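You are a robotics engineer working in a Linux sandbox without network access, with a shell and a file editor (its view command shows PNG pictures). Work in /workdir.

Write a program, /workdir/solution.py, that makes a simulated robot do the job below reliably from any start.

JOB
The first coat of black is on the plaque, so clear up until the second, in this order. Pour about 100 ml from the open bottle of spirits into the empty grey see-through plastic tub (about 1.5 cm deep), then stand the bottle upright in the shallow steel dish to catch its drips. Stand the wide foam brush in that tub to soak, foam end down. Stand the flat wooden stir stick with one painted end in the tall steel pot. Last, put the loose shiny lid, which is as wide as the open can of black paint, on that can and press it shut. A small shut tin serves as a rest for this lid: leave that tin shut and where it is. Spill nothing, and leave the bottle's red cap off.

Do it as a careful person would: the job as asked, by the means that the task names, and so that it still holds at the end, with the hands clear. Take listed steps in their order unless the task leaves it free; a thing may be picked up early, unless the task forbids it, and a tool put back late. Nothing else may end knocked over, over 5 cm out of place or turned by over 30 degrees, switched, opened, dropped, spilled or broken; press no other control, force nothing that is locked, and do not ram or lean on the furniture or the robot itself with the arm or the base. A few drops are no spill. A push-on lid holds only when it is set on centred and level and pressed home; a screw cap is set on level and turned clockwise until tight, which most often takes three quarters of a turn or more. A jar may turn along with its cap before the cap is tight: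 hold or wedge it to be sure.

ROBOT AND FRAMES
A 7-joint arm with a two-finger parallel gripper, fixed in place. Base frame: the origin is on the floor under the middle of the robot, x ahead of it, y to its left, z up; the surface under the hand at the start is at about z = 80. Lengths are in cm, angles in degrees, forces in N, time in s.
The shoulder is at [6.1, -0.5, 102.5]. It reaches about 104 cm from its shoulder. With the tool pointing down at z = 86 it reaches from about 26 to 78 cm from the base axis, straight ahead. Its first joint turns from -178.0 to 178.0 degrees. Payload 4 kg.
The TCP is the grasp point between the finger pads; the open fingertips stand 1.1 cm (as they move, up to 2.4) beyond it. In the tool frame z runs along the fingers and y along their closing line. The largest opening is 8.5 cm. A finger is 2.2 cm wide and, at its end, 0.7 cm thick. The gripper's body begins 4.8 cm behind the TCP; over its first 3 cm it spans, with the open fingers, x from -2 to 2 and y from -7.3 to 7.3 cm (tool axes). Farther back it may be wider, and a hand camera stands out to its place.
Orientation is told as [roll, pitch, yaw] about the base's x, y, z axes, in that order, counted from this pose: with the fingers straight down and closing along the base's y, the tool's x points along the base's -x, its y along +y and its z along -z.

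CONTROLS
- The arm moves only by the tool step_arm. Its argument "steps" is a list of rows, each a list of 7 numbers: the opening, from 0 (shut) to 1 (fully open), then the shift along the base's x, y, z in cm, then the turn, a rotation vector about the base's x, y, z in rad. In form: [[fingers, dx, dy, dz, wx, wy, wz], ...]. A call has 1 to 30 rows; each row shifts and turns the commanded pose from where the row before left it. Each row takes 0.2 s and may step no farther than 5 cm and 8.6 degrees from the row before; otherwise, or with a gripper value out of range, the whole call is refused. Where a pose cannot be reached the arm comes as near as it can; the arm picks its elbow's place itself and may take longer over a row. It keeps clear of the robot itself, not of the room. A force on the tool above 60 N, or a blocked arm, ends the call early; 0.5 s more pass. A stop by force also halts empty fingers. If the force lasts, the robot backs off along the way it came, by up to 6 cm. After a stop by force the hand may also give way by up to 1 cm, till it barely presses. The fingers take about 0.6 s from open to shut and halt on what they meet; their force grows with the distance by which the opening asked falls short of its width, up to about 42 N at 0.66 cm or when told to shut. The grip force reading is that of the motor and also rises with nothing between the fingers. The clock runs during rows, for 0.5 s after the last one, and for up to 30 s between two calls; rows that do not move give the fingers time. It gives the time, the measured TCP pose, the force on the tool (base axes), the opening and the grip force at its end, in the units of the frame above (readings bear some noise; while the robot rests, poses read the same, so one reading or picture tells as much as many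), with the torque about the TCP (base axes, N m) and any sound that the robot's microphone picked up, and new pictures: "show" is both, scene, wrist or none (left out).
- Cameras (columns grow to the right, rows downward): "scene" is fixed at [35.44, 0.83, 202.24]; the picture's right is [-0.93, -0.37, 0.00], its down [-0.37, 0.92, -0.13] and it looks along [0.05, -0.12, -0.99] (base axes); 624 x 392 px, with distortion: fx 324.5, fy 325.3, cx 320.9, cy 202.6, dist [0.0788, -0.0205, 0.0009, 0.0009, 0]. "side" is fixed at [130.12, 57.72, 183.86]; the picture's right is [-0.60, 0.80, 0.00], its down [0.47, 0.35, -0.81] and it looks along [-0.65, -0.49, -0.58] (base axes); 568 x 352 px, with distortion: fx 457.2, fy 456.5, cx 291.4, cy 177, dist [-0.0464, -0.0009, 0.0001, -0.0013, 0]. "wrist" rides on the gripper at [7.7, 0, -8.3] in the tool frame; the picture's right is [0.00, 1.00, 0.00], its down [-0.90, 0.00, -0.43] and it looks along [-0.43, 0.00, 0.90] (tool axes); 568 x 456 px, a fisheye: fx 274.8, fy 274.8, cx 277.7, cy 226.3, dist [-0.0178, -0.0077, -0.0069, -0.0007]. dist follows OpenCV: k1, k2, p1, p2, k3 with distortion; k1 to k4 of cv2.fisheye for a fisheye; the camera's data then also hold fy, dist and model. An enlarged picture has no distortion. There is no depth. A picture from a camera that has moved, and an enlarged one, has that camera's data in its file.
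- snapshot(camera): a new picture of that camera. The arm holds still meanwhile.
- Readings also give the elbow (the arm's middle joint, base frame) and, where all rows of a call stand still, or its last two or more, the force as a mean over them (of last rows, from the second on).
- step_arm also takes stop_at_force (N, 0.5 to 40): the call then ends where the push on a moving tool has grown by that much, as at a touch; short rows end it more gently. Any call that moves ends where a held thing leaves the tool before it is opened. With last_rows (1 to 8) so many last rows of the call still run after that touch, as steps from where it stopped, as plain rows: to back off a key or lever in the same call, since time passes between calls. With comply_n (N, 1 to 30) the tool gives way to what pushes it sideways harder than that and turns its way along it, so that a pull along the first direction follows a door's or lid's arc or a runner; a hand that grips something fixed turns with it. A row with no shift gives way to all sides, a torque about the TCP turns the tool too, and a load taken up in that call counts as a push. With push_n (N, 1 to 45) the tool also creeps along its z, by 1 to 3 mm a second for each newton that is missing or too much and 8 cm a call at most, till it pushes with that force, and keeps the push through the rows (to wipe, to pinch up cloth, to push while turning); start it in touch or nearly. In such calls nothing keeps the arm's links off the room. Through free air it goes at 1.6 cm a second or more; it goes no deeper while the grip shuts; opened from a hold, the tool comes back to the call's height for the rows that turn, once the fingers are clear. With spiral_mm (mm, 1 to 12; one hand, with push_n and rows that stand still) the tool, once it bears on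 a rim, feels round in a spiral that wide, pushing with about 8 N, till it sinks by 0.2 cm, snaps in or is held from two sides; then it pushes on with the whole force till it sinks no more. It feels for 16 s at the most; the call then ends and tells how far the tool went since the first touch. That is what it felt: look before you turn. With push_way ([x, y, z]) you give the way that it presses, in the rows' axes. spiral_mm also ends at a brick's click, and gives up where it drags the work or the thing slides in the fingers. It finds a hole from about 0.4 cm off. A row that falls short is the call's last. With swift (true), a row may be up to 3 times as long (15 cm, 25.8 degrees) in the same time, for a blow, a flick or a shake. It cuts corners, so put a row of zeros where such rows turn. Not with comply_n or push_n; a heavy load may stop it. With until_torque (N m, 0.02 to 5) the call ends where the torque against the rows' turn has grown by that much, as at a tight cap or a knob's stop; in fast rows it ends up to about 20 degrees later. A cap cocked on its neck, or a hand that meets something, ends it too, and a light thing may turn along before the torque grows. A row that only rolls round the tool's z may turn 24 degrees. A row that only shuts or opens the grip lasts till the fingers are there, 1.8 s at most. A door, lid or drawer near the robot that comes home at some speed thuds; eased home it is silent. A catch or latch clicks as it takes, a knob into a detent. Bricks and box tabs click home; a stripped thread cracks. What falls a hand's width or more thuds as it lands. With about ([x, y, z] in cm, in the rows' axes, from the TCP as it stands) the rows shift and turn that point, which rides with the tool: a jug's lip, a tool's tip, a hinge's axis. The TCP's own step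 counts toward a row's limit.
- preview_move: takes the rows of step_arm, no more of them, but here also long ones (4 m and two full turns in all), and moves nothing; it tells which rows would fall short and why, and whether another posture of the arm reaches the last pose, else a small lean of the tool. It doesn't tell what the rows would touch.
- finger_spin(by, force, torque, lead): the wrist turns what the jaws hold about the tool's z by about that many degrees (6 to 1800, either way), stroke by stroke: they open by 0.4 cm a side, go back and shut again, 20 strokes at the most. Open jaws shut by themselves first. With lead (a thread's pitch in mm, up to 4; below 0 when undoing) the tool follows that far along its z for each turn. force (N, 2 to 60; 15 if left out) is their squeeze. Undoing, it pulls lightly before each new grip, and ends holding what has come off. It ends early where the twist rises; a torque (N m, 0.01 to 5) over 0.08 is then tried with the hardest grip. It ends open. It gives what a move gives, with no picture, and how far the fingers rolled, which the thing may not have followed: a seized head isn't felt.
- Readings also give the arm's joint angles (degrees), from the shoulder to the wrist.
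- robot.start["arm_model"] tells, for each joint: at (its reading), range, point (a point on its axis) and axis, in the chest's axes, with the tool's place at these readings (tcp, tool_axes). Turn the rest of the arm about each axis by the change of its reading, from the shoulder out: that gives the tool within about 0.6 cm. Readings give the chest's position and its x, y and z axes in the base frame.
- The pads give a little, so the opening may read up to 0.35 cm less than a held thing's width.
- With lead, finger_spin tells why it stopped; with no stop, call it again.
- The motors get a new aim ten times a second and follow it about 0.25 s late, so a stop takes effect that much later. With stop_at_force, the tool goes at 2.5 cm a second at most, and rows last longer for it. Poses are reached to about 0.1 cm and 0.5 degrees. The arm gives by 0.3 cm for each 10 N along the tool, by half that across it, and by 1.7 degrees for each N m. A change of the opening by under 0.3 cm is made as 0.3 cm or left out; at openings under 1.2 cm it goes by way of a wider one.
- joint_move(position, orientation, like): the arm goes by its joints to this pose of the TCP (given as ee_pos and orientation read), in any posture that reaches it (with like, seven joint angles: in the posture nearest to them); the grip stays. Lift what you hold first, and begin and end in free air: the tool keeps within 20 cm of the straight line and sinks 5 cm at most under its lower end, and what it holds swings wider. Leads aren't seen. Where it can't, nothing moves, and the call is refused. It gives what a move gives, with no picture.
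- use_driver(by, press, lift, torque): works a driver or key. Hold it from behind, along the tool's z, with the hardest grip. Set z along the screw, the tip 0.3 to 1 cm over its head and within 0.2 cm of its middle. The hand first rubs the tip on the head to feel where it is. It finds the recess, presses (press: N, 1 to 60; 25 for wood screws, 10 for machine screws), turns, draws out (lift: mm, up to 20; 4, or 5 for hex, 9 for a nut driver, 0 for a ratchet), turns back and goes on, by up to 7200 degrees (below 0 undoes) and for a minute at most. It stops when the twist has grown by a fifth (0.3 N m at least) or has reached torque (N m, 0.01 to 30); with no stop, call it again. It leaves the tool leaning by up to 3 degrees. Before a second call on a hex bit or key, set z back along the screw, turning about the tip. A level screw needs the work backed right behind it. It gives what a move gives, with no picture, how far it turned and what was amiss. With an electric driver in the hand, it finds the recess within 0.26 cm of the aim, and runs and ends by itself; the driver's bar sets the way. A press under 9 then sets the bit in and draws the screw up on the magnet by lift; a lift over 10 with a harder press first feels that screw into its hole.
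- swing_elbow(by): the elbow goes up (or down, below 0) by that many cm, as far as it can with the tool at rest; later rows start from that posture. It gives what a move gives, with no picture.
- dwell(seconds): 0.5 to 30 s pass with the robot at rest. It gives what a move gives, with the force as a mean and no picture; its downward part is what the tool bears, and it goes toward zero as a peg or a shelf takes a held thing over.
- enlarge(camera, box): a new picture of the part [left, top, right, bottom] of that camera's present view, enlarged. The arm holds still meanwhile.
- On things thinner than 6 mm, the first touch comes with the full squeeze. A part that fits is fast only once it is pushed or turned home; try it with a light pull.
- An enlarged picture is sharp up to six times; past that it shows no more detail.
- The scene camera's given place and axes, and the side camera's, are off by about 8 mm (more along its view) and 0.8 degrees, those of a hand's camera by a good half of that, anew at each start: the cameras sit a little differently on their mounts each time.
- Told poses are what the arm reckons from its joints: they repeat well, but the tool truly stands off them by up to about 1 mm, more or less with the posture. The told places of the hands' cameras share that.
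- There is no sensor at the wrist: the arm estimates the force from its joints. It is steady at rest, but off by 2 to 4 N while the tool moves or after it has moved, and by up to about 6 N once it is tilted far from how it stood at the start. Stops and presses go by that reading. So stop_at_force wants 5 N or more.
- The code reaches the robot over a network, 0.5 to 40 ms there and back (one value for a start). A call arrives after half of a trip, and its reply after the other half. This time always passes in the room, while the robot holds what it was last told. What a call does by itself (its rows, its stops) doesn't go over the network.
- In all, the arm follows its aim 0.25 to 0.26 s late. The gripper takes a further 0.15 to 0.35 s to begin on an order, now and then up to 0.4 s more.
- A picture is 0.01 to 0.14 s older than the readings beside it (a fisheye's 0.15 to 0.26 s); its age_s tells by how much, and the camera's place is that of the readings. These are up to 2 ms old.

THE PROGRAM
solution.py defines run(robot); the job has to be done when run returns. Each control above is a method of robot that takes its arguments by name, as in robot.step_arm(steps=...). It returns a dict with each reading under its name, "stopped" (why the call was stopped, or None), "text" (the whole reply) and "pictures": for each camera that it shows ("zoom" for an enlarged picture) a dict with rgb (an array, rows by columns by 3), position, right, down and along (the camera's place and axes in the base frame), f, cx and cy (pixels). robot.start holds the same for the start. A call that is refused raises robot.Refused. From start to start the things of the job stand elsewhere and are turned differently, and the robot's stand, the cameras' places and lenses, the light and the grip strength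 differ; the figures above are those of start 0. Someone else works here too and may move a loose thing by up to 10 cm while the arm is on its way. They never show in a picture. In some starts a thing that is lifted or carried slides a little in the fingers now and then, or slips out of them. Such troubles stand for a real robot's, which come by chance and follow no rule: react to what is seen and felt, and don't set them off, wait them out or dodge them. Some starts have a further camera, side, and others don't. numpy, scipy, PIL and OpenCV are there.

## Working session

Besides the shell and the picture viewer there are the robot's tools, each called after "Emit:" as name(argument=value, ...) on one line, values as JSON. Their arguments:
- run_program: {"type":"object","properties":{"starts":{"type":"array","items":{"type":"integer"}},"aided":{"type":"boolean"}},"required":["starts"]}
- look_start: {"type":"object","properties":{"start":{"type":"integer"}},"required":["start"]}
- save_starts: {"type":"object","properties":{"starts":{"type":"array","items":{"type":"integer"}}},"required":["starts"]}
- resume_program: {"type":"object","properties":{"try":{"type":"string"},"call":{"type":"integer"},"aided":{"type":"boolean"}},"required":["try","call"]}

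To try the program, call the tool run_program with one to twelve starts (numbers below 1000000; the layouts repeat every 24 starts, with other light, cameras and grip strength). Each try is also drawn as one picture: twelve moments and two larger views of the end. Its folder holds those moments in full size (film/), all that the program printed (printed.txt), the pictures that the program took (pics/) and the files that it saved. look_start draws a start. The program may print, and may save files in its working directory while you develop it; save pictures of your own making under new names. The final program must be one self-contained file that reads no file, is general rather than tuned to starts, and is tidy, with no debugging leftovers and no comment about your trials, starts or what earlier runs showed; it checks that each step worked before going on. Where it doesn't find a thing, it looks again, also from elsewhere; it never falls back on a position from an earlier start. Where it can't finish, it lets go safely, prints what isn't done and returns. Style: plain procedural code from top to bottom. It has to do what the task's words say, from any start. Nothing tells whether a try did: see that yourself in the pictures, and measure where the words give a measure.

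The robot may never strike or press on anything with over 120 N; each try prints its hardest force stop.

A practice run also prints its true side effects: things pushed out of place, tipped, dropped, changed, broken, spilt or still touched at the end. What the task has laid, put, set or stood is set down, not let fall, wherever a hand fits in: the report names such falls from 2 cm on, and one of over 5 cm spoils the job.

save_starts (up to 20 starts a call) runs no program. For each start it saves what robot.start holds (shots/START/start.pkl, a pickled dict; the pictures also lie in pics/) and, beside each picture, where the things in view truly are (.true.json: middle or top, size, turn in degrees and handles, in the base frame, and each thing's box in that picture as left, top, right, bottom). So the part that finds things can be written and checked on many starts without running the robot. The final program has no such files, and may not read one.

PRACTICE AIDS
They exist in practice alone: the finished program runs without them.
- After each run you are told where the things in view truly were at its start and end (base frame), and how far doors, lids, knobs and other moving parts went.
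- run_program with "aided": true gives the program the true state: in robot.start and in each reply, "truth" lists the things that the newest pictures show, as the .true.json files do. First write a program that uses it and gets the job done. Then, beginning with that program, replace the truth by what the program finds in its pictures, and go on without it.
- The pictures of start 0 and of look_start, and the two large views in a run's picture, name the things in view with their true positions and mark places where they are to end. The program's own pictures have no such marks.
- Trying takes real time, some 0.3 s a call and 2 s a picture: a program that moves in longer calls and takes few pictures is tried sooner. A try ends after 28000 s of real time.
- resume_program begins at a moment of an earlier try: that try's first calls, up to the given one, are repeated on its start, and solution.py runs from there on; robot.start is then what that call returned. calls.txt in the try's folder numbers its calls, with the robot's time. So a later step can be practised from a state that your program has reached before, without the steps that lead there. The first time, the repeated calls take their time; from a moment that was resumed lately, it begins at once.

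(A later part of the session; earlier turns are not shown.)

```bash
cd /workdir && cat src/a_head.py src/b_arm.py
```

```text
"""Clear up the painting bench: pour spirits, put away bottle, brush and stick, shut the can.

Lengths are in cm and angles in degrees, in the robot's base frame. A pose is (position, axes).
"""
import warnings
from contextlib import suppress
from functools import partial
from itertools import product

import cv2
import numpy as np
from scipy import ndimage, optimize
from scipy.sparse import csgraph
from scipy.spatial.transform import Rotation

TABLE = 80.0
UP = np.array([0.0, 0.0, 1.0])
TOOL_DOWN = np.diag([-1.0, 1.0, -1.0])
WRIST_BACK = 31.0   # from the TCP to the wrist's middle

# Radius and height of the room that each round thing takes up.
BULK = {"bottle": (3.9, 24.3), "tub": (5.0, 9.5), "dish": (7.5, 4.1), "pot": (4.0, 10.5),
        "can": (5.6, 10.9), "lid": (5.3, 8.2), "tin": (3.6, 7.5), "cap": (1.8, 2.2)}
# The robot's own column and the pole of its stand: x, y, radius, top.
STAND = [(6.0, 0.0, 6.5, 109.0), (-4.6, 17.0, 4.0, 250.0)]

# The robot, its model, its readings and its commanded pose; the leeway is how much of its margins it may use up.
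arm = {"leeway": 0.0}
things = {}   # where each thing was last seen
in_way = {}   # further upright cylinders (x, y, radius, top) to keep clear of


class Trouble(Exception):
    """A step cannot go on as planned."""


class NoWay(Trouble):
    """The arm has no clear way to do something."""


# ---------------------------------------------------------------- geometry

def unit(vector):
    return np.asarray(vector, float) / np.linalg.norm(vector)


def units(vectors):
    return vectors / (np.linalg.norm(vectors, axis=-1, keepdims=True) + 1e-9)


def level(heading):
    """The level unit vector with this heading."""
    return np.array([np.cos(np.radians(heading)), np.sin(np.radians(heading)), 0.0])


def heading_of(vector):
    return float(np.degrees(np.arctan2(vector[1], vector[0])))


def wrapped(angle):
    return (angle + 180.0) % 360.0 - 180.0


def point(place, height):
    """The point at this height over the table."""
    return np.array([place[0], place[1], TABLE + height])


def apart(a, b):
    """The level distance between two places."""
    return float(np.hypot(a[0] - b[0], a[1] - b[1]))


def turn(axis, angle):
    return cv2.Rodrigues(unit(axis) * np.radians(angle))[0]


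def turn_between(axes, goal):
    """The rotation vector (rad) that takes one set of axes to another."""
    return cv2.Rodrigues(goal @ axes.T)[0].ravel()


def aimed(heading, dip, roll=0.0):
    """Tool axes that point along a heading and dip below level; at roll 0 the camera is on top."""
    ahead, d = level(heading), np.radians(dip)
    z = ahead * np.cos(d) - UP * np.sin(d)
    x = ahead * np.sin(d) + UP * np.cos(d)
    return np.column_stack([x, np.cross(z, x), z]) @ turn(UP, roll)


def shifted(pose, shift):
    return pose[0] + shift, pose[1]


def backed(pose, distance):
    return shifted(pose, -distance * pose[1][:, 2])


def bearing(place):
    """The heading from the shoulder to a place."""
    return heading_of(np.asarray(place[:2]) - arm["shoulder"][:2])


def line(start, end, cm=4.0, degrees=10.0):
    """Poses along the straight way to the end, without the start."""
    shift, spin = end[0] - start[0], turn_between(start[1], end[1])
    count = int(max(np.linalg.norm(shift) / cm, np.degrees(np.linalg.norm(spin)) / degrees)) + 1
    return [(start[0] + shift * f, cv2.Rodrigues(spin * f)[0] @ start[1])
            for f in np.arange(1, count + 1) / count]


def arc(start, end):
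    """Poses on which the wrist goes round the robot's column to the end, without the start."""
    wrists = [backed(pose, WRIST_BACK)[0] - arm["shoulder"] for pose in (start, end)]
    swing = wrapped(heading_of(wrists[1]) - heading_of(wrists[0]))
    unswing = turn(UP, -swing)
    goal = unswing @ wrists[1]
    spin = turn_between(start[1], unswing @ end[1])
    count = int(max(np.linalg.norm(goal - wrists[0]) / 4, abs(swing) / 6,
                    np.degrees(np.linalg.norm(spin)) / 10)) + 1
    poses = []
    for f in np.arange(1, count + 1) / count:
        about = turn(UP, swing * f)
        axes = about @ cv2.Rodrigues(spin * f)[0] @ start[1]
        tcp = arm["shoulder"] + about @ (wrists[0] + (goal - wrists[0]) * f) + WRIST_BACK * axes[:, 2]
        tcp[2] = start[0][2] + (end[0][2] - start[0][2]) * f
        poses.append((tcp, axes))
    return poses


# ---------------------------------------------------------------- the arm's model and route planning

# Balls (x, y, z, radius) that cover the hand and its camera, in the tool frame.
HAND = np.array([(0, 4.4, -6.5, 1.9), (0, -4.4, -6.5, 1.9), (0, 0, -8.8, 4.0), (0, 0, -13, 4.2),
                 (7.8, 0, -9.5, 2.4), (4.8, 2.6, -15.5, 2.7), (4.8, -2.6, -15.5, 2.7),
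                 (0, 0, -18, 4.6), (0, 0, -22.5, 4.6), (0, 0, -27, 4.6), (0, 0, -31, 5.6)], float)
OPEN_FINGERS = np.array([(0, side * y, z, r) for side in (-1, 1)
                         for y, z, r in ((4.9, 0, 1.3), (5.6, -3.5, 1.7), (5.7, -7.5, 1.7))], float)
SHUT_FINGERS = np.array([(0, 0, 0.6, 1.8), (0, 1.8, -2.8, 1.8), (0, -1.8, -2.8, 1.8)], float)
MOST_BALLS = 13
RAISED = np.array([0, 0, 0, 65, 0, 0, 0.0])   # shoulder and elbow angles that hold the wrist high


def chain(joints, model=None):
    """For rows of joint angles: the TCPs, the tool axes, and a point and the axis of each joint."""
    model = model or arm["model"]
    axes, origin = np.tile(np.eye(3), (len(joints), 1, 1)), np.zeros((len(joints), 3))
    points, hinges = [], []
    for hinge, at, angle in zip(model["axis"], model["point"], np.radians(joints).T):
        points.append(axes @ at + origin)
        hinges.append(axes @ hinge)
        cross = np.cross(np.eye(3), hinge)
        local = (np.eye(3) + np.sin(angle)[:, None, None] * cross
                 + (1 - np.cos(angle))[:, None, None] * (cross @ cross))
        axes = axes @ local
        origin = points[-1] - axes @ at
    return axes @ model["tcp"] + origin, axes @ model["tool"], np.stack(points, 1), np.stack(hinges, 1)


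def load_model(start):
    """Restate the given arm model in the base frame, with all joints at zero."""
    given, chest = start["arm_model"], np.array(start["chest position"])
    model = {"axis": [unit(a) for a in given["axis"]], "point": np.array(given["point"]) + chest,
             "tcp": np.array(given["tcp"]) + chest,
             "tool": Rotation.from_matrix(np.array(given["tool_axes"]).T).as_matrix()}
    tcp, tool, points, hinges = (part[0] for part in chain(-np.array([given["at"]]), model))
    arm["model"] = {"axis": hinges, "point": points, "tcp": tcp, "tool": tool}
    arm["range"] = np.array(given["range"], float)
    arm["shoulder"] = np.array([points[0, 0], points[0, 1], points[1, 2]])


def settle(joints, tcps, tools, rounds):
    """Move the joints to the poses by the least turns, as the arm does; also gives the miss in cm."""
    for _ in range(rounds):
        tcp, tool, points, hinges = chain(joints)
        twist = 0.5 * np.cross(tool, tools, axis=1).sum(2)
        miss = np.concatenate([(tcps - tcp) / 30, twist], 1)
        rates = np.concatenate([np.cross(hinges, tcp[:, None] - points) / 30, hinges], 2)
        weights = np.linalg.solve(rates.transpose(0, 2, 1) @ rates + 1e-3 * np.eye(6), miss[..., None])
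        joints = joints + np.degrees(np.clip((rates @ weights)[..., 0], -0.5, 0.5))
    return joints, 30 * np.linalg.norm(miss, axis=1)


def postures(pose):
    """The two elbow-up postures for a pose, one for each bend of the wrist."""
    points = arm["model"]["point"]
    upper, fore = points[3, 2] - points[1, 2], points[5, 2] - points[3, 2]
    wrist = backed(pose, WRIST_BACK)[0] - arm["shoulder"]
    reach = np.clip(np.linalg.norm(wrist), upper - fore + 1, upper + fore - 1)
    elbow = np.arccos((reach ** 2 - upper ** 2 - fore ** 2) / (2 * upper * fore))
    lean = (np.arctan2(np.hypot(*wrist[:2]), wrist[2])
            - np.arctan2(fore * np.sin(elbow), upper + fore * np.cos(elbow)))
    first = [heading_of(wrist), np.degrees(lean), 0.0, np.degrees(elbow)]
    rest = (turn(UP, first[0]) @ turn([0, 1, 0], first[1] + first[3])).T @ pose[1] @ arm["model"]["tool"].T
    a, b, c = euler(rest, "ZYZ")
    return [np.array(first + [-a, b, -c]), np.array(first + [wrapped(180 - a), -b, wrapped(180 - c)])]


def euler(matrix, order):
    with warnings.catch_warnings():
        warnings.simplefilter("ignore")
        return Rotation.from_matrix(matrix).as_euler(order, degrees=True)


def obstacles():
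    """The names and the cylinders (x, y, radius, top) of all that stands about, the loose things less the leeway."""
    loose = [(name, (*things[name][:2], radius, TABLE + height))
             for name, (radius, height) in BULK.items() if name in things]
    loose += [(name, part) for name, parts in in_way.items() for part in parts]
    found = [("table", (0.0, 0.0, 500.0, TABLE))] + [("stand", part) for part in STAND]
    found += [(name, part - arm["leeway"] * np.array([0, 0, 1, 1])) for name, part in loose]
    return [name for name, _ in found], np.array([part for _, part in found], float)


def leg(poses, balls, touching=()):
    """A part of a route: its poses, the balls of the fingers and their load, and what may be touched."""
    padding = np.tile([0.0, 0.0, 0.0, -99.0], (MOST_BALLS - len(balls), 1))
    return {"poses": poses, "balls": np.vstack([HAND, balls, padding]), "touching": touching}


def clearances(joints, balls, counted, cylinders):
    """For rows of joint angles: the room left to the obstacles that count, and the arm's height over the table."""
    tcp, tool, points, _ = chain(joints)
    links = [points[:, 3] + f * (points[:, 5] - points[:, 3]) for f in (0.0, 0.2, 0.4, 0.6, 0.8)]
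    links.append(0.7 * points[:, 3] + 0.3 * points[:, 1])
    centres = np.concatenate([tcp[:, None] + balls[..., :3] @ tool.transpose(0, 2, 1), np.stack(links, 1)], 1)
    radii = np.concatenate([balls[..., 3], np.tile([7.5, 6.5, 5.5, 5.5, 5.5, 6.5], (len(joints), 1))], 1)
    aside = np.hypot(centres[..., :1] - cylinders[:, 0], centres[..., 1:2] - cylinders[:, 1]) - cylinders[:, 2]
    above = centres[..., 2:] - cylinders[:, 3]
    room = (np.hypot(np.maximum(aside, 0), np.maximum(above, 0)) - radii[..., None]).min(1)
    height = centres[..., 2] - radii - TABLE
    height[:, len(HAND):len(HAND) + MOST_BALLS] = 99.0
    return np.where(counted, room, 99.0).min(1), height.min(1)


def rehearse(starts, routes):
    """Follow each route from its posture in the model. Gives the last postures and a cost for each."""
    names, cylinders = obstacles()
    steps = []
    for route in routes:
        steps.append([])
        for part in route:
            counted = [name not in part["touching"] for name in names]
            steps[-1] += [(*pose, part["balls"], counted) for pose in part["poses"]]
    joints = np.array(starts, float)
    room, height, slack = (np.full(len(routes), 99.0) for _ in range(3))
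    jump, miss, turning = (np.zeros(len(routes)) for _ in range(3))
    for index in range(max(map(len, steps))):
        on = np.array([k for k, route in enumerate(steps) if index < len(route)])
        tcps, tools, balls, counted = (np.array(part) for part in zip(*(steps[k][index] for k in on)))
        moved, missed = settle(joints[on], tcps, tools, 4)
        change = np.abs(moved - joints[on]).max(1)
        free = np.minimum(moved - arm["range"][:, 0], arm["range"][:, 1] - moved) * [1, 1, 1, 1.5, 0.7, 1, 0.7]
        near, low = clearances(moved, balls, counted, cylinders)
        joints[on] = moved
        room[on], height[on] = np.minimum(room[on], near), np.minimum(height[on], low)
        slack[on] = np.minimum(slack[on], np.minimum(free.min(1), moved[:, 3] - 12 + 4 * arm["leeway"]))
        jump[on], miss[on] = np.maximum(jump[on], change), np.maximum(miss[on], missed)
        turning[on] += change
    cost = (8 * np.exp(-room / 1.5) + 2 * np.exp(-height / 1.5) + 8 * np.exp(-slack.clip(0) / 6)
            + (jump / 25) ** 2 + turning / 400)
    cost[(room < 0.3) | (height < 0.3) | (slack < 2 - arm["leeway"]) | (miss > 0.3) | (jump > 50)] = np.inf
    return joints, cost


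def plan(stages, what, held=None, anew=False, beam=12):
    """Choose the option of the first stage from which all stages go best.

    A stage takes the pose where it begins and what is held there. It gives options, each with its
    "legs", perhaps a "cost" and what is "held" after it. With anew, the arm is free to take the
    first pose in any posture.
    """
    states = [{"cost": 0.0, "joints": arm["joints"], "pose": arm["aim"], "held": held, "first": None}]
    for number, stage in enumerate(stages):
        trials = [(state, dict(option, index=index, start=state["pose"]), state["joints"]) for state in states
                  for index, option in enumerate(stage(state["pose"], state["held"]))]
        if anew and number == 0:
            trials = [(state, option, joints) for state, option, _ in trials
                      for joints in postures(option["legs"][0]["poses"][0])]
        if not trials:
            raise NoWay(f"no way to {what}")
        ends, costs = rehearse([trial[2] for trial in trials], [trial[1]["legs"] for trial in trials])
        costs += [np.abs(joints - state["joints"]).sum() / 600 for state, _, joints in trials]
        states = [{"cost": state["cost"] + option.get("cost", 0.0) + cost, "joints": end,
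                   "pose": option["legs"][-1]["poses"][-1], "held": option.get("held", state["held"]),
                   "first": state["first"] or dict(option, posture=joints)}
                  for (state, option, joints), end, cost in zip(trials, ends, costs) if np.isfinite(cost)]
        states = sorted(states, key=lambda state: state["cost"])[:beam]
        if not states:
            raise NoWay(f"no clear way to {what}")
    return dict(states[0]["first"], total=states[0]["cost"])


# ---------------------------------------------------------------- moving

def noted(reply):
    """Keep the readings of a reply."""
    arm["reply"] = reply
    arm["joints"] = np.array(reply["joint angles"], float)
    arm["pose"] = (np.array(reply["ee_pos"], float),
                   Rotation.from_euler("xyz", reply["orientation"], degrees=True).as_matrix() @ TOOL_DOWN)
    return reply


def off_aim():
    """Whether the tool stands clearly off its commanded pose."""
    return (np.linalg.norm(arm["pose"][0] - arm["aim"][0]) > 0.8
            or np.linalg.norm(turn_between(arm["pose"][1], arm["aim"][1])) > np.radians(3))


def move(poses, cm=3.5, degrees=7.0, **options):
    """Go through the poses. Gives True if a touch that was asked for ended the move."""
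    marks = [arm["aim"]]
    for pose in poses:
        marks += line(marks[-1], pose, cm, degrees)
    for first in range(0, len(marks) - 1, 30):
        part = marks[first:first + 31]
        rows = [[arm["opening"], *(b[0] - a[0]).tolist(), *turn_between(a[1], b[1]).tolist()]
                for a, b in zip(part, part[1:])]
        reply = noted(arm["robot"].step_arm(steps=rows, **options))
        arm["aim"] = part[-1]
        if reply["stopped"] or off_aim():
            arm["aim"] = arm["pose"]
            if reply["stopped"] and "stop_at_force" in options:
                return True
            raise Trouble(f"a move ended early ({reply['stopped'] or 'out of reach'})")
    return False


def go_to(pose):
    """Go to a pose in free air, then take out what the arm stands off it."""
    move([pose], cm=1.5)
    arm["aim"] = arm["pose"]
    move([pose])


def ease_off(shift):
    """Leave a touch by a short shift, and count from where the arm then stands."""
    rows = [[arm["opening"], *(shift / 2).tolist(), 0.0, 0.0, 0.0]] * 2
    noted(arm["robot"].step_arm(steps=rows))
    arm["aim"] = arm["pose"]


def lower(pose, beyond, force=5.0):
    """Go down to a pose and a little beyond, till something is touched. Gives how far above it that was."""
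    for _ in range(3):
        before = arm["aim"][0][2]
        touched = move([shifted(pose, -beyond * UP)], cm=0.5 if before > pose[0][2] + 2 else 0.2, stop_at_force=force)
        if not touched or arm["aim"][0][2] < pose[0][2] + 0.6 or arm["aim"][0][2] > before - 0.4:
            break
    return arm["pose"][0][2] - pose[0][2]


def follow(legs, **options):
    return move([pose for part in legs for pose in part["poses"]], **options)


def set_fingers(gap, rows=4):
    """Ask for this gap (cm) and give the gap that the fingers reach."""
    arm["opening"] = float(np.clip(gap / 8.5, 0.0, 1.0))
    return noted(arm["robot"].step_arm(steps=[[arm["opening"]] + [0.0] * 6] * rows))["finger_gap"]


def posture_route(goal, balls):
    """The postures by which the arm best gets to the goal: directly, raised on the way, or by detours."""
    ends, (cylinders, balls) = np.array([arm["joints"], goal]), (obstacles()[1], leg([], balls)["balls"])

    def freedom(path):
        return clearances(path, np.tile(balls, (len(path), 1, 1)), True, cylinders)[0]

    tcp, tool, _, _ = chain(ends)
    marks = [ends]
    for rise in (5, 10, 15, 20):
        marks.append(settle(marks[-1], tcp + rise * UP, tool, 4)[0])
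    marks = np.vstack(marks[::2]).clip(*(arm["range"] + [2, -2]).T)
    marks[:2] = ends
    raising = (RAISED - marks) * [0, 1, 0, 1, 0, 0, 0]
    marks = np.vstack([marks, marks + 0.4 * raising, (marks + raising)[:2]])
    chance = np.random.default_rng(0)
    for _ in range(4):
        needed = np.concatenate([np.minimum(freedom(ends) - 0.2, 1.0), np.ones(len(marks) - 2)])
        costs = np.zeros((len(marks), len(marks)))
        for i, j in zip(*np.triu_indices(len(marks), 1)):
            path = np.linspace(marks[i], marks[j], int(np.abs(marks[j] - marks[i]).max() / 3) + 2)
            free = freedom(path)
            if free.min() >= min(needed[i], needed[j]):
                costs[i, j] = 8 + len(path) + 60 * np.exp(-free / 2).sum()
        before = csgraph.dijkstra(costs, directed=False, indices=1, return_predecessors=True)[1]
        if before[0] >= 0:
            route = [before[0]]
            while route[-1] != 1:
                route.append(before[route[-1]])
            return marks[route]
        detours = chance.normal(chance.choice(marks, 200), [25, 12, 5, 15, 30, 25, 40])
        detours = detours.clip(*(arm["range"] + [8, -8]).T)
        marks = np.vstack([marks, detours[(freedom(detours) > 4) & (detours[:, 3] > 20)][:16]])
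    raise NoWay("no clear way for a change of posture")


def joint_step(joints):
    """Go by the joints to a posture nearby. Gives False if the arm refuses it."""
    tcp, tool = (part[0] for part in chain(joints[None])[:2])
    try:
        reply = noted(arm["robot"].joint_move(position=tcp.tolist(), like=joints.tolist(),
                                              orientation=euler(tool @ TOOL_DOWN, "xyz").tolist()))
    except arm["robot"].Refused:
        return False
    arm["aim"] = tcp, tool
    if reply["stopped"] or off_aim():
        arm["aim"] = arm["pose"]
        raise Trouble(f"a change of posture ended early ({reply['stopped']})")
    return True


def travel(goal, balls=OPEN_FINGERS):
    """Go to a posture in steps short enough to keep to the planned route."""
    start = arm["joints"]
    for mark in posture_route(goal, balls):
        done, stride = 0.0, 1 / (int((np.abs(mark - start) * [1, 1, 1, 1, 1, 1, 0.4]).max() / 55) + 1)
        while done < 0.999:
            shares = [min(1.0, done + factor * stride) for factor in (1, 1.4, 0.6, 1.9, 0.3, 2.5)]
            done = next((share for share in shares if joint_step(start + share * (mark - start))), None)
            if done is None:
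                raise NoWay("the arm refuses a change of posture")
        start = mark


def begin(option, balls=OPEN_FINGERS):
    """Take the first pose of a planned option, in the planned posture."""
    tcp, tool = option["legs"][0]["poses"][0]
    travel(settle(option["posture"][None], tcp[None], tool[None], 6)[0][0], balls)


def renewed(option, stage, held=None):
    """The same option of a stage, for where the things are now known to be."""
    return {**option, **stage(option["start"], held)[option["index"]]}


def pause(seconds):
    """Rest, and give the mean force on the tool."""
    return np.array(noted(arm["robot"].dwell(seconds=seconds))["mean force"])


def ways_up(start, _, touching=(), balls=OPEN_FINGERS):
    """Options to bring the empty hand up and away from where it has worked."""
    return [{"cost": back / 20 + (14 - rise) / 8,
             "legs": [leg(line(start, shifted(backed(start, back), rise * UP)), balls, touching)]}
            for back in (0, 4) for rise in (6, 10, 14)]


def carried(start, end, rise):
    """Poses that carry a thing round to the end, this much above the higher of the two."""
    height = max(start[0][2], end[0][2]) + rise - TABLE
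    raised, over = (point(start[0], height), start[1]), (point(end[0], height), end[1])
    return line(start, raised) + arc(raised, over) + line(over, end)
```

```bash
cd /workdir && cat src/f_2steps.py
```

```text
# ---------------------------------------------------------------- taking and bringing

SEEN = []  # DEV
astray = {}   # where the brush and the stick last left the fingers
FIRM = 17.5   # N; a grip that holds the bottle and is far from crushing it


def approach(name, stages, gap):
    """Bring the open fingers up to a thing, making sure of its place on the way. Gives the planned grip."""
    for _ in range(4):
        find(name)
        option, planned = plan(stages, f"take the {name}", anew=True), middle_of(name)
        set_fingers(gap)
        begin(option)
        views = look()
        refresh(views)
        if not sighted(name, views) or apart(middle_of(name), planned) > 1.5:
            continue
        move([renewed(option, stages[0])["ready"]], cm=2.5)
        sighted(name, look())
        if apart(middle_of(name), planned) < 1.5:
            return renewed(option, stages[0])
        move(option["legs"][0]["poses"][:1])
    raise Trouble(f"the {name} is not where it was seen")


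def confirm(name, way_back):
    """Look once more at a round thing that the hand is closing in on. If it now stands elsewhere, draw back."""
    fit = spotted(past_load(look()), name)
    print("confirm", name, fit and (round(evidence(fit[1]), 1), len(fit[1]), fit[0] - things[name]))  # DEV
    if fit and apart(fit[0], things[name]) > 2:
        things[name], seen[name] = fit
        move(way_back, cm=1.5, degrees=5)
        raise Trouble(f"the {name} has been moved")


def grasp(name, option, squeezes, width, load):
    """Shut the fingers on a thing, step by step till they hold it firmly, and lift it.

    If they don't find its width, they let go and draw back.
    """
    for squeeze in squeezes:
        gap = set_fingers(squeeze, 5)
        if arm["reply"]["gripper_force"] > FIRM:
            break
    if not width - 0.6 < gap < width + 0.5 or arm["reply"]["gripper_force"] < 3:
        set_fingers(min(width + 2, 8.5))
        move([option["ready"]], cm=1.5)
        raise Trouble(f"the fingers missed the {name}")
    arm["held"] = {"name": name, "gap": gap, "load": load, "taken": option["hold"], "pose": option.get("held"),
                   "stops": 0}
    move([option["lifted"]], cm=2.0)
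    check_hold()


def holding():
    """Whether the fingers still stand as far apart as when they took hold, and short of what is asked of them."""
    held, gap = arm["held"], arm["reply"]["finger_gap"]
    return bool(held) and abs(gap - held["gap"]) < 0.3 and gap > 8.5 * arm["opening"] + 0.12


def check_hold():
    if not holding():
        raise Trouble(f"the {arm['held']['name']} has slipped from the fingers")


def let_go():
    """Note that the hand is empty, and where a brush or stick has left it."""
    for name in set(held_names()) & set(BARS):
        astray[name] = arm["pose"][0] + arm["pose"][1] @ arm["held"]["pose"]["middle"]
    arm["held"] = None


def release(gap):
    set_fingers(gap)
    let_go()


def withdraw(touching=(), balls=SHUT_FINGERS):
    """Bring the hand up from where it has worked."""
    try:
        follow(plan([partial(ways_up, touching=touching, balls=balls)], "rise")["legs"])
    except Trouble:
        move([shifted(arm["aim"], 8 * UP)], cm=1.5)


def carry_back(end, touching):
    """Carry the held thing back to a pose where it has been."""
    def ways_back(start, _):
        return [{"cost": rise / 10, "legs": [leg(carried(start, end, rise), loaded_fingers(), held_names() + touching)]}
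                for rise in (0, 10, 20)]

    follow(plan([ways_back], "carry it back")["legs"], cm=2.5, degrees=5)


def put_back():
    """Set down what the hand holds, where it was taken from if there is a way, and get clear."""
    held = arm["held"]
    try:
        carry_back(shifted(held["taken"], 8 * UP), ["tin"])
    except Trouble:
        arm["aim"] = arm["pose"]
    lower((point(arm["aim"][0], 1.5), arm["aim"][1]), 0.0)
    release(min(held["gap"] + 2, 8.5))
    move([backed(arm["aim"], 8)], cm=1.5)
    withdraw(obstacles()[0])


def bring(target, stages, what):
    """Carry the held thing along the first leg of a plan, and make sure there of the target's place."""
    for _ in range(4):
        option, planned = plan(stages, what, arm["held"]["pose"]), things[target]
        follow(option["legs"][:1], **({"cm": 2.5, "degrees": 5} if kept_level() else {}))
        views = look()
        check_hold()
        if not locate(target, views):
            here = arm["aim"]
            find(target)
            if apart(things[target], planned) < 1.5:
                carry_back(here, [target])
                views = look()
        if apart(things[target], planned) < 1.5:
            return option, views
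    raise Trouble(f"the {target} is not where it was seen")


# ---------------------------------------------------------------- pouring

WANTED, ENOUGH = 100.0, 87.0   # ml
ML_PER_NEWTON = 138.0
ML_PER_CM = 72.0          # in the tub
LINE_OF_NONE = 0.49       # from where the liquid's line rises
RUN_OUT_TIME = 4.8        # s in which most of what stands over the bottle's lip runs out
# By tilt, the ml that stay in the bottle.
KEPT_TILTS = [66, 72, 75, 78, 81, 90, 93, 96, 99, 102]
KEPT = [630, 600, 572, 525, 454, 191, 110, 44, 13, 2]
FILLS = np.arange(100.0, 630.0, 2.0)
# For each way that the bottle may have been filled: what has run out by now, and how badly that fits the readings.
spirits = {"poured": 0 * FILLS, "misfit": 0 * FILLS, "time": 0.0}


def likely(values):
    """The mean of values that depend on the fill."""
    return float(np.average(values, weights=np.exp(spirits["misfit"].min() - spirits["misfit"])))


def weigh_in(errors):
    """Count a reading against the fills, by its error for each in units of its noise."""
    spirits["misfit"] += 3 * np.log1p(errors ** 2 / 5)


def bottle_tilt():
    return float(np.degrees(np.arccos(arm["pose"][1][2] @ aimed(0, BOTTLE_DIP)[2])))


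def excess(tilt):
    """For each fill, the ml that stand over the lip at this tilt."""
    return (FILLS - spirits["poured"] - np.interp(tilt, KEPT_TILTS, KEPT)).clip(0)


def run_on(tilt, time):
    """Reckon what runs out at this tilt up to this time."""
    spirits["poured"] = spirits["poured"] + excess(tilt) * (1 - np.exp((spirits["time"] - time) / RUN_OUT_TIME))
    spirits["time"] = time


def measure_bottle(view):
    """See how high the fingers are on the bottle. Gives how far it has slid since this was last seen."""
    check_hold()
    held = arm["held"]
    last, height = held["pose"], grip_height(view, held["pose"])
    if height is None or height > BOTTLE_GRIP + 4.5:
        put_back()
        raise Trouble("the bottle has slid far in the fingers")
    held.update(pose=height, load=bottle_load(height))
    return height - last


def take_bottle():
    option = approach("bottle", [bottle_grips, pours, bottle_stands, ways_up], 8.5)
    go_to(option["ready"])
    for distance in (7.0, 4.5):
        move([backed(option["hold"], distance)], cm=1.2)
        confirm("bottle", [option["ready"]])
    move([option["hold"]], cm=1.2)
    seen["bottle"] = []
    grasp("bottle", option, (6.95, 6.63, 6.31, 6.0), 7.2, bottle_load(BOTTLE_GRIP))
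    if measure_bottle(glance()) > 1.5:
        put_back()
        raise Trouble("the bottle slid in the fingers as it was lifted")


def run_out(pose_at, amount):
    """Tilt the bottle on, a little at a time, till this much in all has run out."""
    most_left = FILLS[spirits["misfit"] < spirits["misfit"].min() + 6].max() - likely(spirits["poured"])
    aim = float(np.clip(np.interp(most_left, KEPT[::-1], KEPT_TILTS[::-1]), 75, 100))
    move([pose_at(arm["held"]["pose"], tilt) for tilt in range(0, 61, 10)], cm=1.5, degrees=3)
    confirm("tub", [pose_at(arm["held"]["pose"], tilt) for tilt in range(50, -1, -10)])
    move([pose_at(arm["held"]["pose"], tilt) for tilt in np.linspace(60, aim, 5)], cm=1.5, degrees=3)
    spirits["time"] = arm["reply"]["time_s"]
    last, rests, poured = None, 0, 0.0
    while aim < 104:
        tilt = bottle_tilt()
        force = pause(0.5)
        run_on(tilt, arm["reply"]["time_s"] - 0.75)
        if rests and apart(force, last[0]) < 0.12:
            weigh_in(((spirits["poured"] - last[1]) / ML_PER_NEWTON - (force - last[0])[2]) / 0.018)
        before, poured, to_come = poured, likely(spirits["poured"]), likely(excess(tilt))
        last, rests = (force, spirits["poured"]), rests + 1
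        print("  pour", round(aim, 1), round(tilt, 1), arm["reply"]["time_s"], force, np.round([poured, to_come, likely(FILLS)]))  # DEV
        if (rests > 2 or before > 40) and poured + 0.25 * to_come > amount:
            run_on(tilt, arm["reply"]["time_s"] + 0.4)
            return aim
        if rests > 3 and to_come < 20 and poured + to_come < amount + 4:
            height = grip_height(glance(), arm["held"]["pose"])
            arm["held"]["pose"] = height or arm["held"]["pose"]
            aim += min(2.0 if aim > 77 else 3.0, (amount + 16 - poured - to_come) / 32)
            move([pose_at(arm["held"]["pose"], aim)], degrees=4)
            run_on(tilt, arm["reply"]["time_s"] - 0.4)
            rests = 0
    return aim


def tilt_back(pose_at):
    move([pose_at(arm["held"]["pose"], tilt) for tilt in np.linspace(bottle_tilt() - 6, 0, 10)], cm=2.0, degrees=6)


def pour():
    """Pour by the weight that the bottle loses, see how deep it stands, and add what is missing."""
    if not arm["held"]:
        take_bottle()
    for _ in range(4):
        if likely(spirits["poured"]) < ENOUGH:
            option, views = bring("tub", [pours, bottle_stands, ways_up], "pour")
            measure_bottle(views[0])
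            pose_at = partial(pour_pose, option["heading"], option["side"])
            try:
                run_out(pose_at, 0.9 * WANTED + 0.1 * likely(spirits["poured"]))   # short of it: more can be added
            finally:
                if holding() and bottle_tilt() > 10:
                    tilt_back(pose_at)
        middle, expected = middle_of("tub"), LINE_OF_NONE + spirits["poured"] / ML_PER_CM
        view = past_load([enlarged(peek(middle, 50)[0], middle, 8)])[0]
        height = liquid_line(view, likely(expected))
        print("poured", round(likely(spirits["poured"])), "fill", round(likely(FILLS)), "line", height)  # DEV
        SEEN.append((likely(spirits["poured"]), view))  # DEV
        if height is not None:
            weigh_in((expected - height) / 0.07)
        if likely(spirits["poured"]) > ENOUGH:
            return
    raise Trouble("too little has run into the tub")


def stand_bottle():
    if not arm["held"]:
        take_bottle()
    option, views = bring("dish", [bottle_stands, ways_up], "stand the bottle in the dish")
    measure_bottle(views[0])
    option = renewed(option, bottle_stands, arm["held"]["pose"])
    go_to(option["above"])
    move([shifted(option["stood"], 5.5 * UP)], cm=2.0)
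    confirm("dish", [option["above"]])
    if not -1.0 < lower(option["stood"], 1.5, 6.0) < 2.5:
        move([option["above"]], cm=1.5)
        raise Trouble("the bottle does not come down on the floor of the dish")
    release(8.5)
    things["bottle"] = things["dish"]
    move([backed(arm["aim"], 8)], cm=1.5)
    withdraw(["bottle", "dish"], OPEN_FINGERS)
    place, sights = pinned(look(), "bottle", things["dish"], 2.0)
    print("bottle stands", evidence(sights), place - things["dish"])  # DEV
    if evidence(sights) < 0.8 or apart(place, things["dish"]) > 3:
        raise Trouble("the bottle does not stand in the dish")
    del seen["bottle"]


# ---------------------------------------------------------------- standing the brush and the stick

def measure_hold(name, views):
    """See how the brush or stick now lies in the fingers. Gives how far its tip is from where it was taken to be.

    It lies much as before, unless a swivel fits clearly better.
    """
    check_hold()
    (tcp, tool), held = arm["pose"], arm["held"]["pose"]
    middle, along = tcp + tool @ held["middle"], tool @ held["along"]
    views, fits = [view if view["camera"] == "wrist" else enlarged(view, middle, 20) for view in views], []
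    dev_hold(name, views)  # DEV
    for slide, swivel in ((0.3, 0.015), (0.8, 0.15)):
        moves = free_moves(along, tool[:, 1], slide, 0.1, 0.02, 0.1, swivel)
        moves[4, :3] = moves[4, 3:] * ((held["middle"] - [0, 0, 1.5]) @ held["along"])   # about the fingertips
        fits.append(bar_fit(views, name, middle, along, moves, np.cross(along, tool[:, 1]), swivel, outlined=True))
    swivelled = fits[1][0] > fits[0][0] + 0.07
    score, middle, along = fits[swivelled]
    print("in hand", name, len(views), np.round([fit[0] for fit in fits], 2), held["middle"], held["along"], tool.T @ (middle - tcp), tool.T @ along, true_hold(name))  # DEV
    if score < 0.4 and 0 < fits[0][0] < 0.22:
        put_back()
        raise Trouble(f"the {name} has shifted far in the fingers")
    if score > 0.4 and (swivelled or len(views) > 1):
        now = {"middle": tool.T @ (middle - tcp), "along": tool.T @ along}
        arm["held"].update(pose=now, load=long_load(name, now))
    return float(np.linalg.norm(tip_of(name, **arm["held"]["pose"]) - tip_of(name, **held)))


def pick_long(name, stages):
    shape = LONG[name]
    option = approach(name, stages, shape["around"])
    move([shifted(option["hold"], 1.2 * UP)], cm=2.0)
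    lower(option["hold"], 0.6)
    ease_off(0.15 * UP)
    off_plan = option["hold"][1].T @ (option["hold"][0] - arm["aim"][0])
    held = dict(option["held"], middle=option["held"]["middle"] + off_plan)
    grasp(name, dict(option, held=held), [shape["squeeze"]], 2 * BARS[name]["half"], long_load(name, held))
    measure_hold(name, [glance()])
    lowest = (arm["aim"][0] + arm["held"]["load"][:, :3] @ arm["aim"][1].T)[:, 2].min() - TABLE
    if lowest < LIFT - 2:
        move([shifted(arm["aim"], (LIFT - lowest) * UP)], cm=2.0)


def weigh_leans(name):
    """Work out how hard it would be to bring the lid to the can, for each way that the brush or stick may lean."""
    lying, costs = in_way[name], {}
    for heading in hindrance:
        in_way[name], costs[heading] = bar_cylinders(name, *leaning(name, heading, LONG[name]["slant"])), 99.0
        with suppress(NoWay):
            costs[heading] = plan([lid_grips, lid_sets], "take the lid", anew=True)["total"]
    in_way[name] = lying
    hindrance.update({heading: min(cost - min(costs.values()), 15.0) for heading, cost in costs.items()})
    print("hindrance", np.round(list(hindrance.values())))  # DEV


def take_long(name):
    """Pick up the brush or stick. Where it lies too tight for that, first lay it somewhere better."""
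    weigh_leans(name)
    stages = [partial(long_grips, name, False), partial(long_stands, name), ways_up]
    try:
        pick_long(name, stages)
    except NoWay:
        pick_long(name, [partial(long_grips, name, True), partial(long_lays, name)])
        arm["held"]["taken"] = plan([partial(long_lays, name)], f"lay the {name} down", arm["held"]["pose"])["laid"]
        put_back()
        if not stands(name):
            pick_long(name, stages)


def is_stood(name, middle, along):
    vessel, tip = LONG[name]["into"], tip_of(name, middle, along)
    return apart(tip, things[vessel]) < CIRCLES[vessel][0][0] + 0.5 and tip[2] < TABLE + 5 and along[2] < -0.6


def stands(name, placed=False):
    """See how the brush or stick has come to rest after leaving the fingers. Gives whether it stands in its vessel.

    If it was placed there, two looks may settle that; else it takes views from all sides.
    """
    vessel, near, views = LONG[name]["into"], astray[name], look()
    with suppress(NoWay):
        views += peek(point(near, 10))
    score, middle, along = bar_in_vessel(views, name, vessel)
    print("leans", name, round(score, 2), middle, along, things[vessel], len(views))  # DEV
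    if placed and score > 0.45 and is_stood(name, middle, along):
        note_bar(name, middle, along)
        return True
    for stops in SURVEYS:
        views += overview(stops)
        refresh(views[-8:])
        fits = [bar_in_vessel(views, name, vessel), bar_lying(views, name, BENCH, BENCH_HALF),
                bar_anyhow(views, name, near)]
        score, middle, along = fits[np.argmax(np.array([fit[0] for fit in fits]) * [1.0, 1.0, 0.88])]
        print("rests", name, round(score, 2), np.round([fit[0] for fit in fits], 2), middle, along, things[vessel], len(views))  # DEV
        if score > BAR_SHOWS:
            note_bar(name, middle, along)
            return is_stood(name, middle, along)
    raise Trouble(f"the {name} is not to be seen")


def bring_over(name):
    """Bring the held brush or stick over its vessel, however it now lies in the fingers. Gives the way to stand it."""
    stages, what = [partial(long_stands, name), ways_up], f"stand the {name}"
    option, views = bring(LONG[name]["into"], stages, what)
    for _ in range(4):
        if measure_hold(name, views) < 1.5:
            option = renewed(option, stages[0], arm["held"]["pose"])
            move([option["above"]], cm=2.0, degrees=4)
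            return option
        option = plan(stages, what, arm["held"]["pose"])
        follow(option["legs"][:1], cm=2.5, degrees=5)
        views = look()
    put_back()
    raise Trouble(f"the {name} keeps shifting in the fingers")


def stand_long(name):
    shape, vessel = LONG[name], LONG[name]["into"]
    if not arm["held"]:
        if name in astray and stands(name):
            return
        take_long(name)
    option = bring_over(name)
    at_rim = move([shifted(option["stood"], 6 * UP)], cm=0.5, stop_at_force=7.0)
    if at_rim or lower(option["stood"], -0.4, 6.0) > 3:
        move([shifted(option["above"], 3 * UP)], cm=1.5)
        arm["held"]["stops"] += 1
        if arm["held"]["stops"] > 1:
            put_back()
        raise Trouble(f"the {name} does not go down into the {vessel}")
    print("lowered", name, round(arm["pose"][0][2] - option["stood"][0][2], 2))  # DEV
    check_hold()
    release(shape["around"] + 1)
    in_way[name] = bar_cylinders(name, *leaning(name, option["heading"], shape["slant"]))
    move([backed(arm["aim"], 7)], cm=1.5)
    withdraw([name], finger_balls(shape["around"] + 1))
    if not stands(name, placed=True):
        raise Trouble(f"the {name} does not stand in the {vessel}")


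# ---------------------------------------------------------------- shutting the can

def measure_lid(views):
    """See with the fixed cameras where the held lid is, as against the can."""
    tcp, tool = arm["pose"]
    middle = tcp + tool @ arm["held"]["pose"]
    circles = [(radius, middle[2] - TABLE + height - LID_REST, side) for radius, height, side in CIRCLES["lid"]]
    shifts = []
    for view in views[1:]:
        view = enlarged(view, (middle + point(things["can"], CAN_TOP)) / 2, 15)
        lid = sighting(view, "lid", middle[:2], 2.5, circles)
        can = pinned(past_load([view]), "can", things["can"], 0.6)[0]
        if lid and lid["score"] > CLEAR["lid"]:
            shifts.append(place_from([lid], middle[:2]) - middle[:2] - (can - things["can"]))
    print("lid in hand", shifts)  # DEV
    if shifts:
        arm["held"]["pose"] = arm["held"]["pose"] + np.mean(shifts, 0) @ tool[:2]


def lay_lid():
    """Bring the lid onto the can."""
    if not arm["held"]:
        option = approach("lid", [lid_grips, lid_sets, partial(ways_up, touching=["can"], balls=SHUT_FINGERS)], LID_GAP)
        go_to(option["ready"])
        move([option["hold"]], cm=1.0)
        grasp("lid", option, [0.0], 2 * LID_HALF, lid_load(option["held"]))
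        seen.pop("lid")
    option, views = bring("can", [lid_sets], "lay the lid on the can")
    measure_lid(views)
    option = renewed(option, lid_sets, arm["held"]["pose"])
    move([option["above"]], cm=2.0, degrees=4)
    confirm("can", option["legs"][0]["poses"][-1:])
    go_to(shifted(option["laid"], 0.8 * UP))
    move([option["laid"]], cm=0.3)
    check_hold()
    release(LID_LOOSE)
    things["lid"] = things["can"]
    move(option["freeing"], cm=0.3, degrees=3)
    withdraw(["can", "lid"])


def press_lid(sweep):
    """Press on the lid's middle. Gives whether it was heard to snap home."""
    set_fingers(0.0)
    option = plan([partial(lid_presses, sweep)], "press the lid", anew=True)
    begin(option, SHUT_FINGERS)
    planned = things["can"]
    if locate("can", look()) and apart(things["can"], planned) > 1.5:
        things["lid"] = things["can"]
        raise Trouble("the can is not where it was seen")
    print("can at press", things["can"] - planned)  # DEV
    option = renewed(option, partial(lid_presses, sweep))
    move(option["way"] + [shifted(option["touch"], 1.5 * UP)], cm=1.0 if sweep else 2.0)
    lower(option["touch"], 0.8)
    for force in (19, 26, 32):
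        reply = noted(arm["robot"].step_arm(steps=[[0.0] * 7] * 8, push_n=force, push_way=[0, 0, -1]))
        print("press", force, reply.get("heard"), arm["pose"][0] - option["touch"][0], reply["contact_force"])  # DEV
        if "snap" in str(reply.get("heard")):
            break
    ease_off(2 * UP)
    move([option["above"]])
    return "snap" in str(reply.get("heard"))


def shut_can():
    if apart(things["lid"], things["can"]) > 3:
        lay_lid()
    if not (press_lid(False) or press_lid(True)):
        raise Trouble("the lid has not snapped home")


# ---------------------------------------------------------------- the job

def recover(trouble):
    """Note whether the hand still holds its thing, set down what it can't bring on, and get an empty hand clear."""
    pause(0.5)
    arm["aim"] = arm["pose"]
    if not holding():
        let_go()
        if arm["pose"][0][2] < TABLE + 14:
            withdraw(obstacles()[0])
    elif isinstance(trouble, NoWay):
        put_back()


def attempt(what, step, tries):
    """Try a step till it has worked, with slimmer margins where it finds no way. Gives whether it has."""
    troubles, arm["leeway"] = (Trouble, arm["robot"].Refused), 0.0
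    for _ in range(tries):
        try:
            step()
            print("done", what, arm["reply"]["time_s"])  # DEV
            return True
        except troubles as trouble:
            print(f"Trying to {what}: {trouble}.")
            arm["leeway"] = min(arm["leeway"] + 0.6 * isinstance(trouble, NoWay), 1.8)
            with suppress(*troubles):
                recover(trouble)
    with suppress(*troubles):
        if holding():
            put_back()
    return False


def run(robot):
    arm.update(robot=robot, held=None, opening=1.0,
               cameras=["wrist"] + [camera for camera in ("scene", "side") if camera in robot.start["pictures"]])
    load_model(robot.start)
    noted(robot.start)
    arm["aim"] = arm["pose"]
    steps = [("find the things", survey, 2),
             ("pour the spirits into the tub", pour, 6),
             ("stand the bottle in the dish", stand_bottle, 6),
             ("stand the brush in the tub", partial(stand_long, "brush"), 10),
             ("stand the stick in the pot", partial(stand_long, "stick"), 10),
             ("shut the can", shut_can, 6)]
    for number, step in enumerate(steps):
        if not attempt(*step):
            print("Not done: " + "; ".join(what for what, _, _ in steps[number:]) + ".")
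            return
    print("All done.")
```

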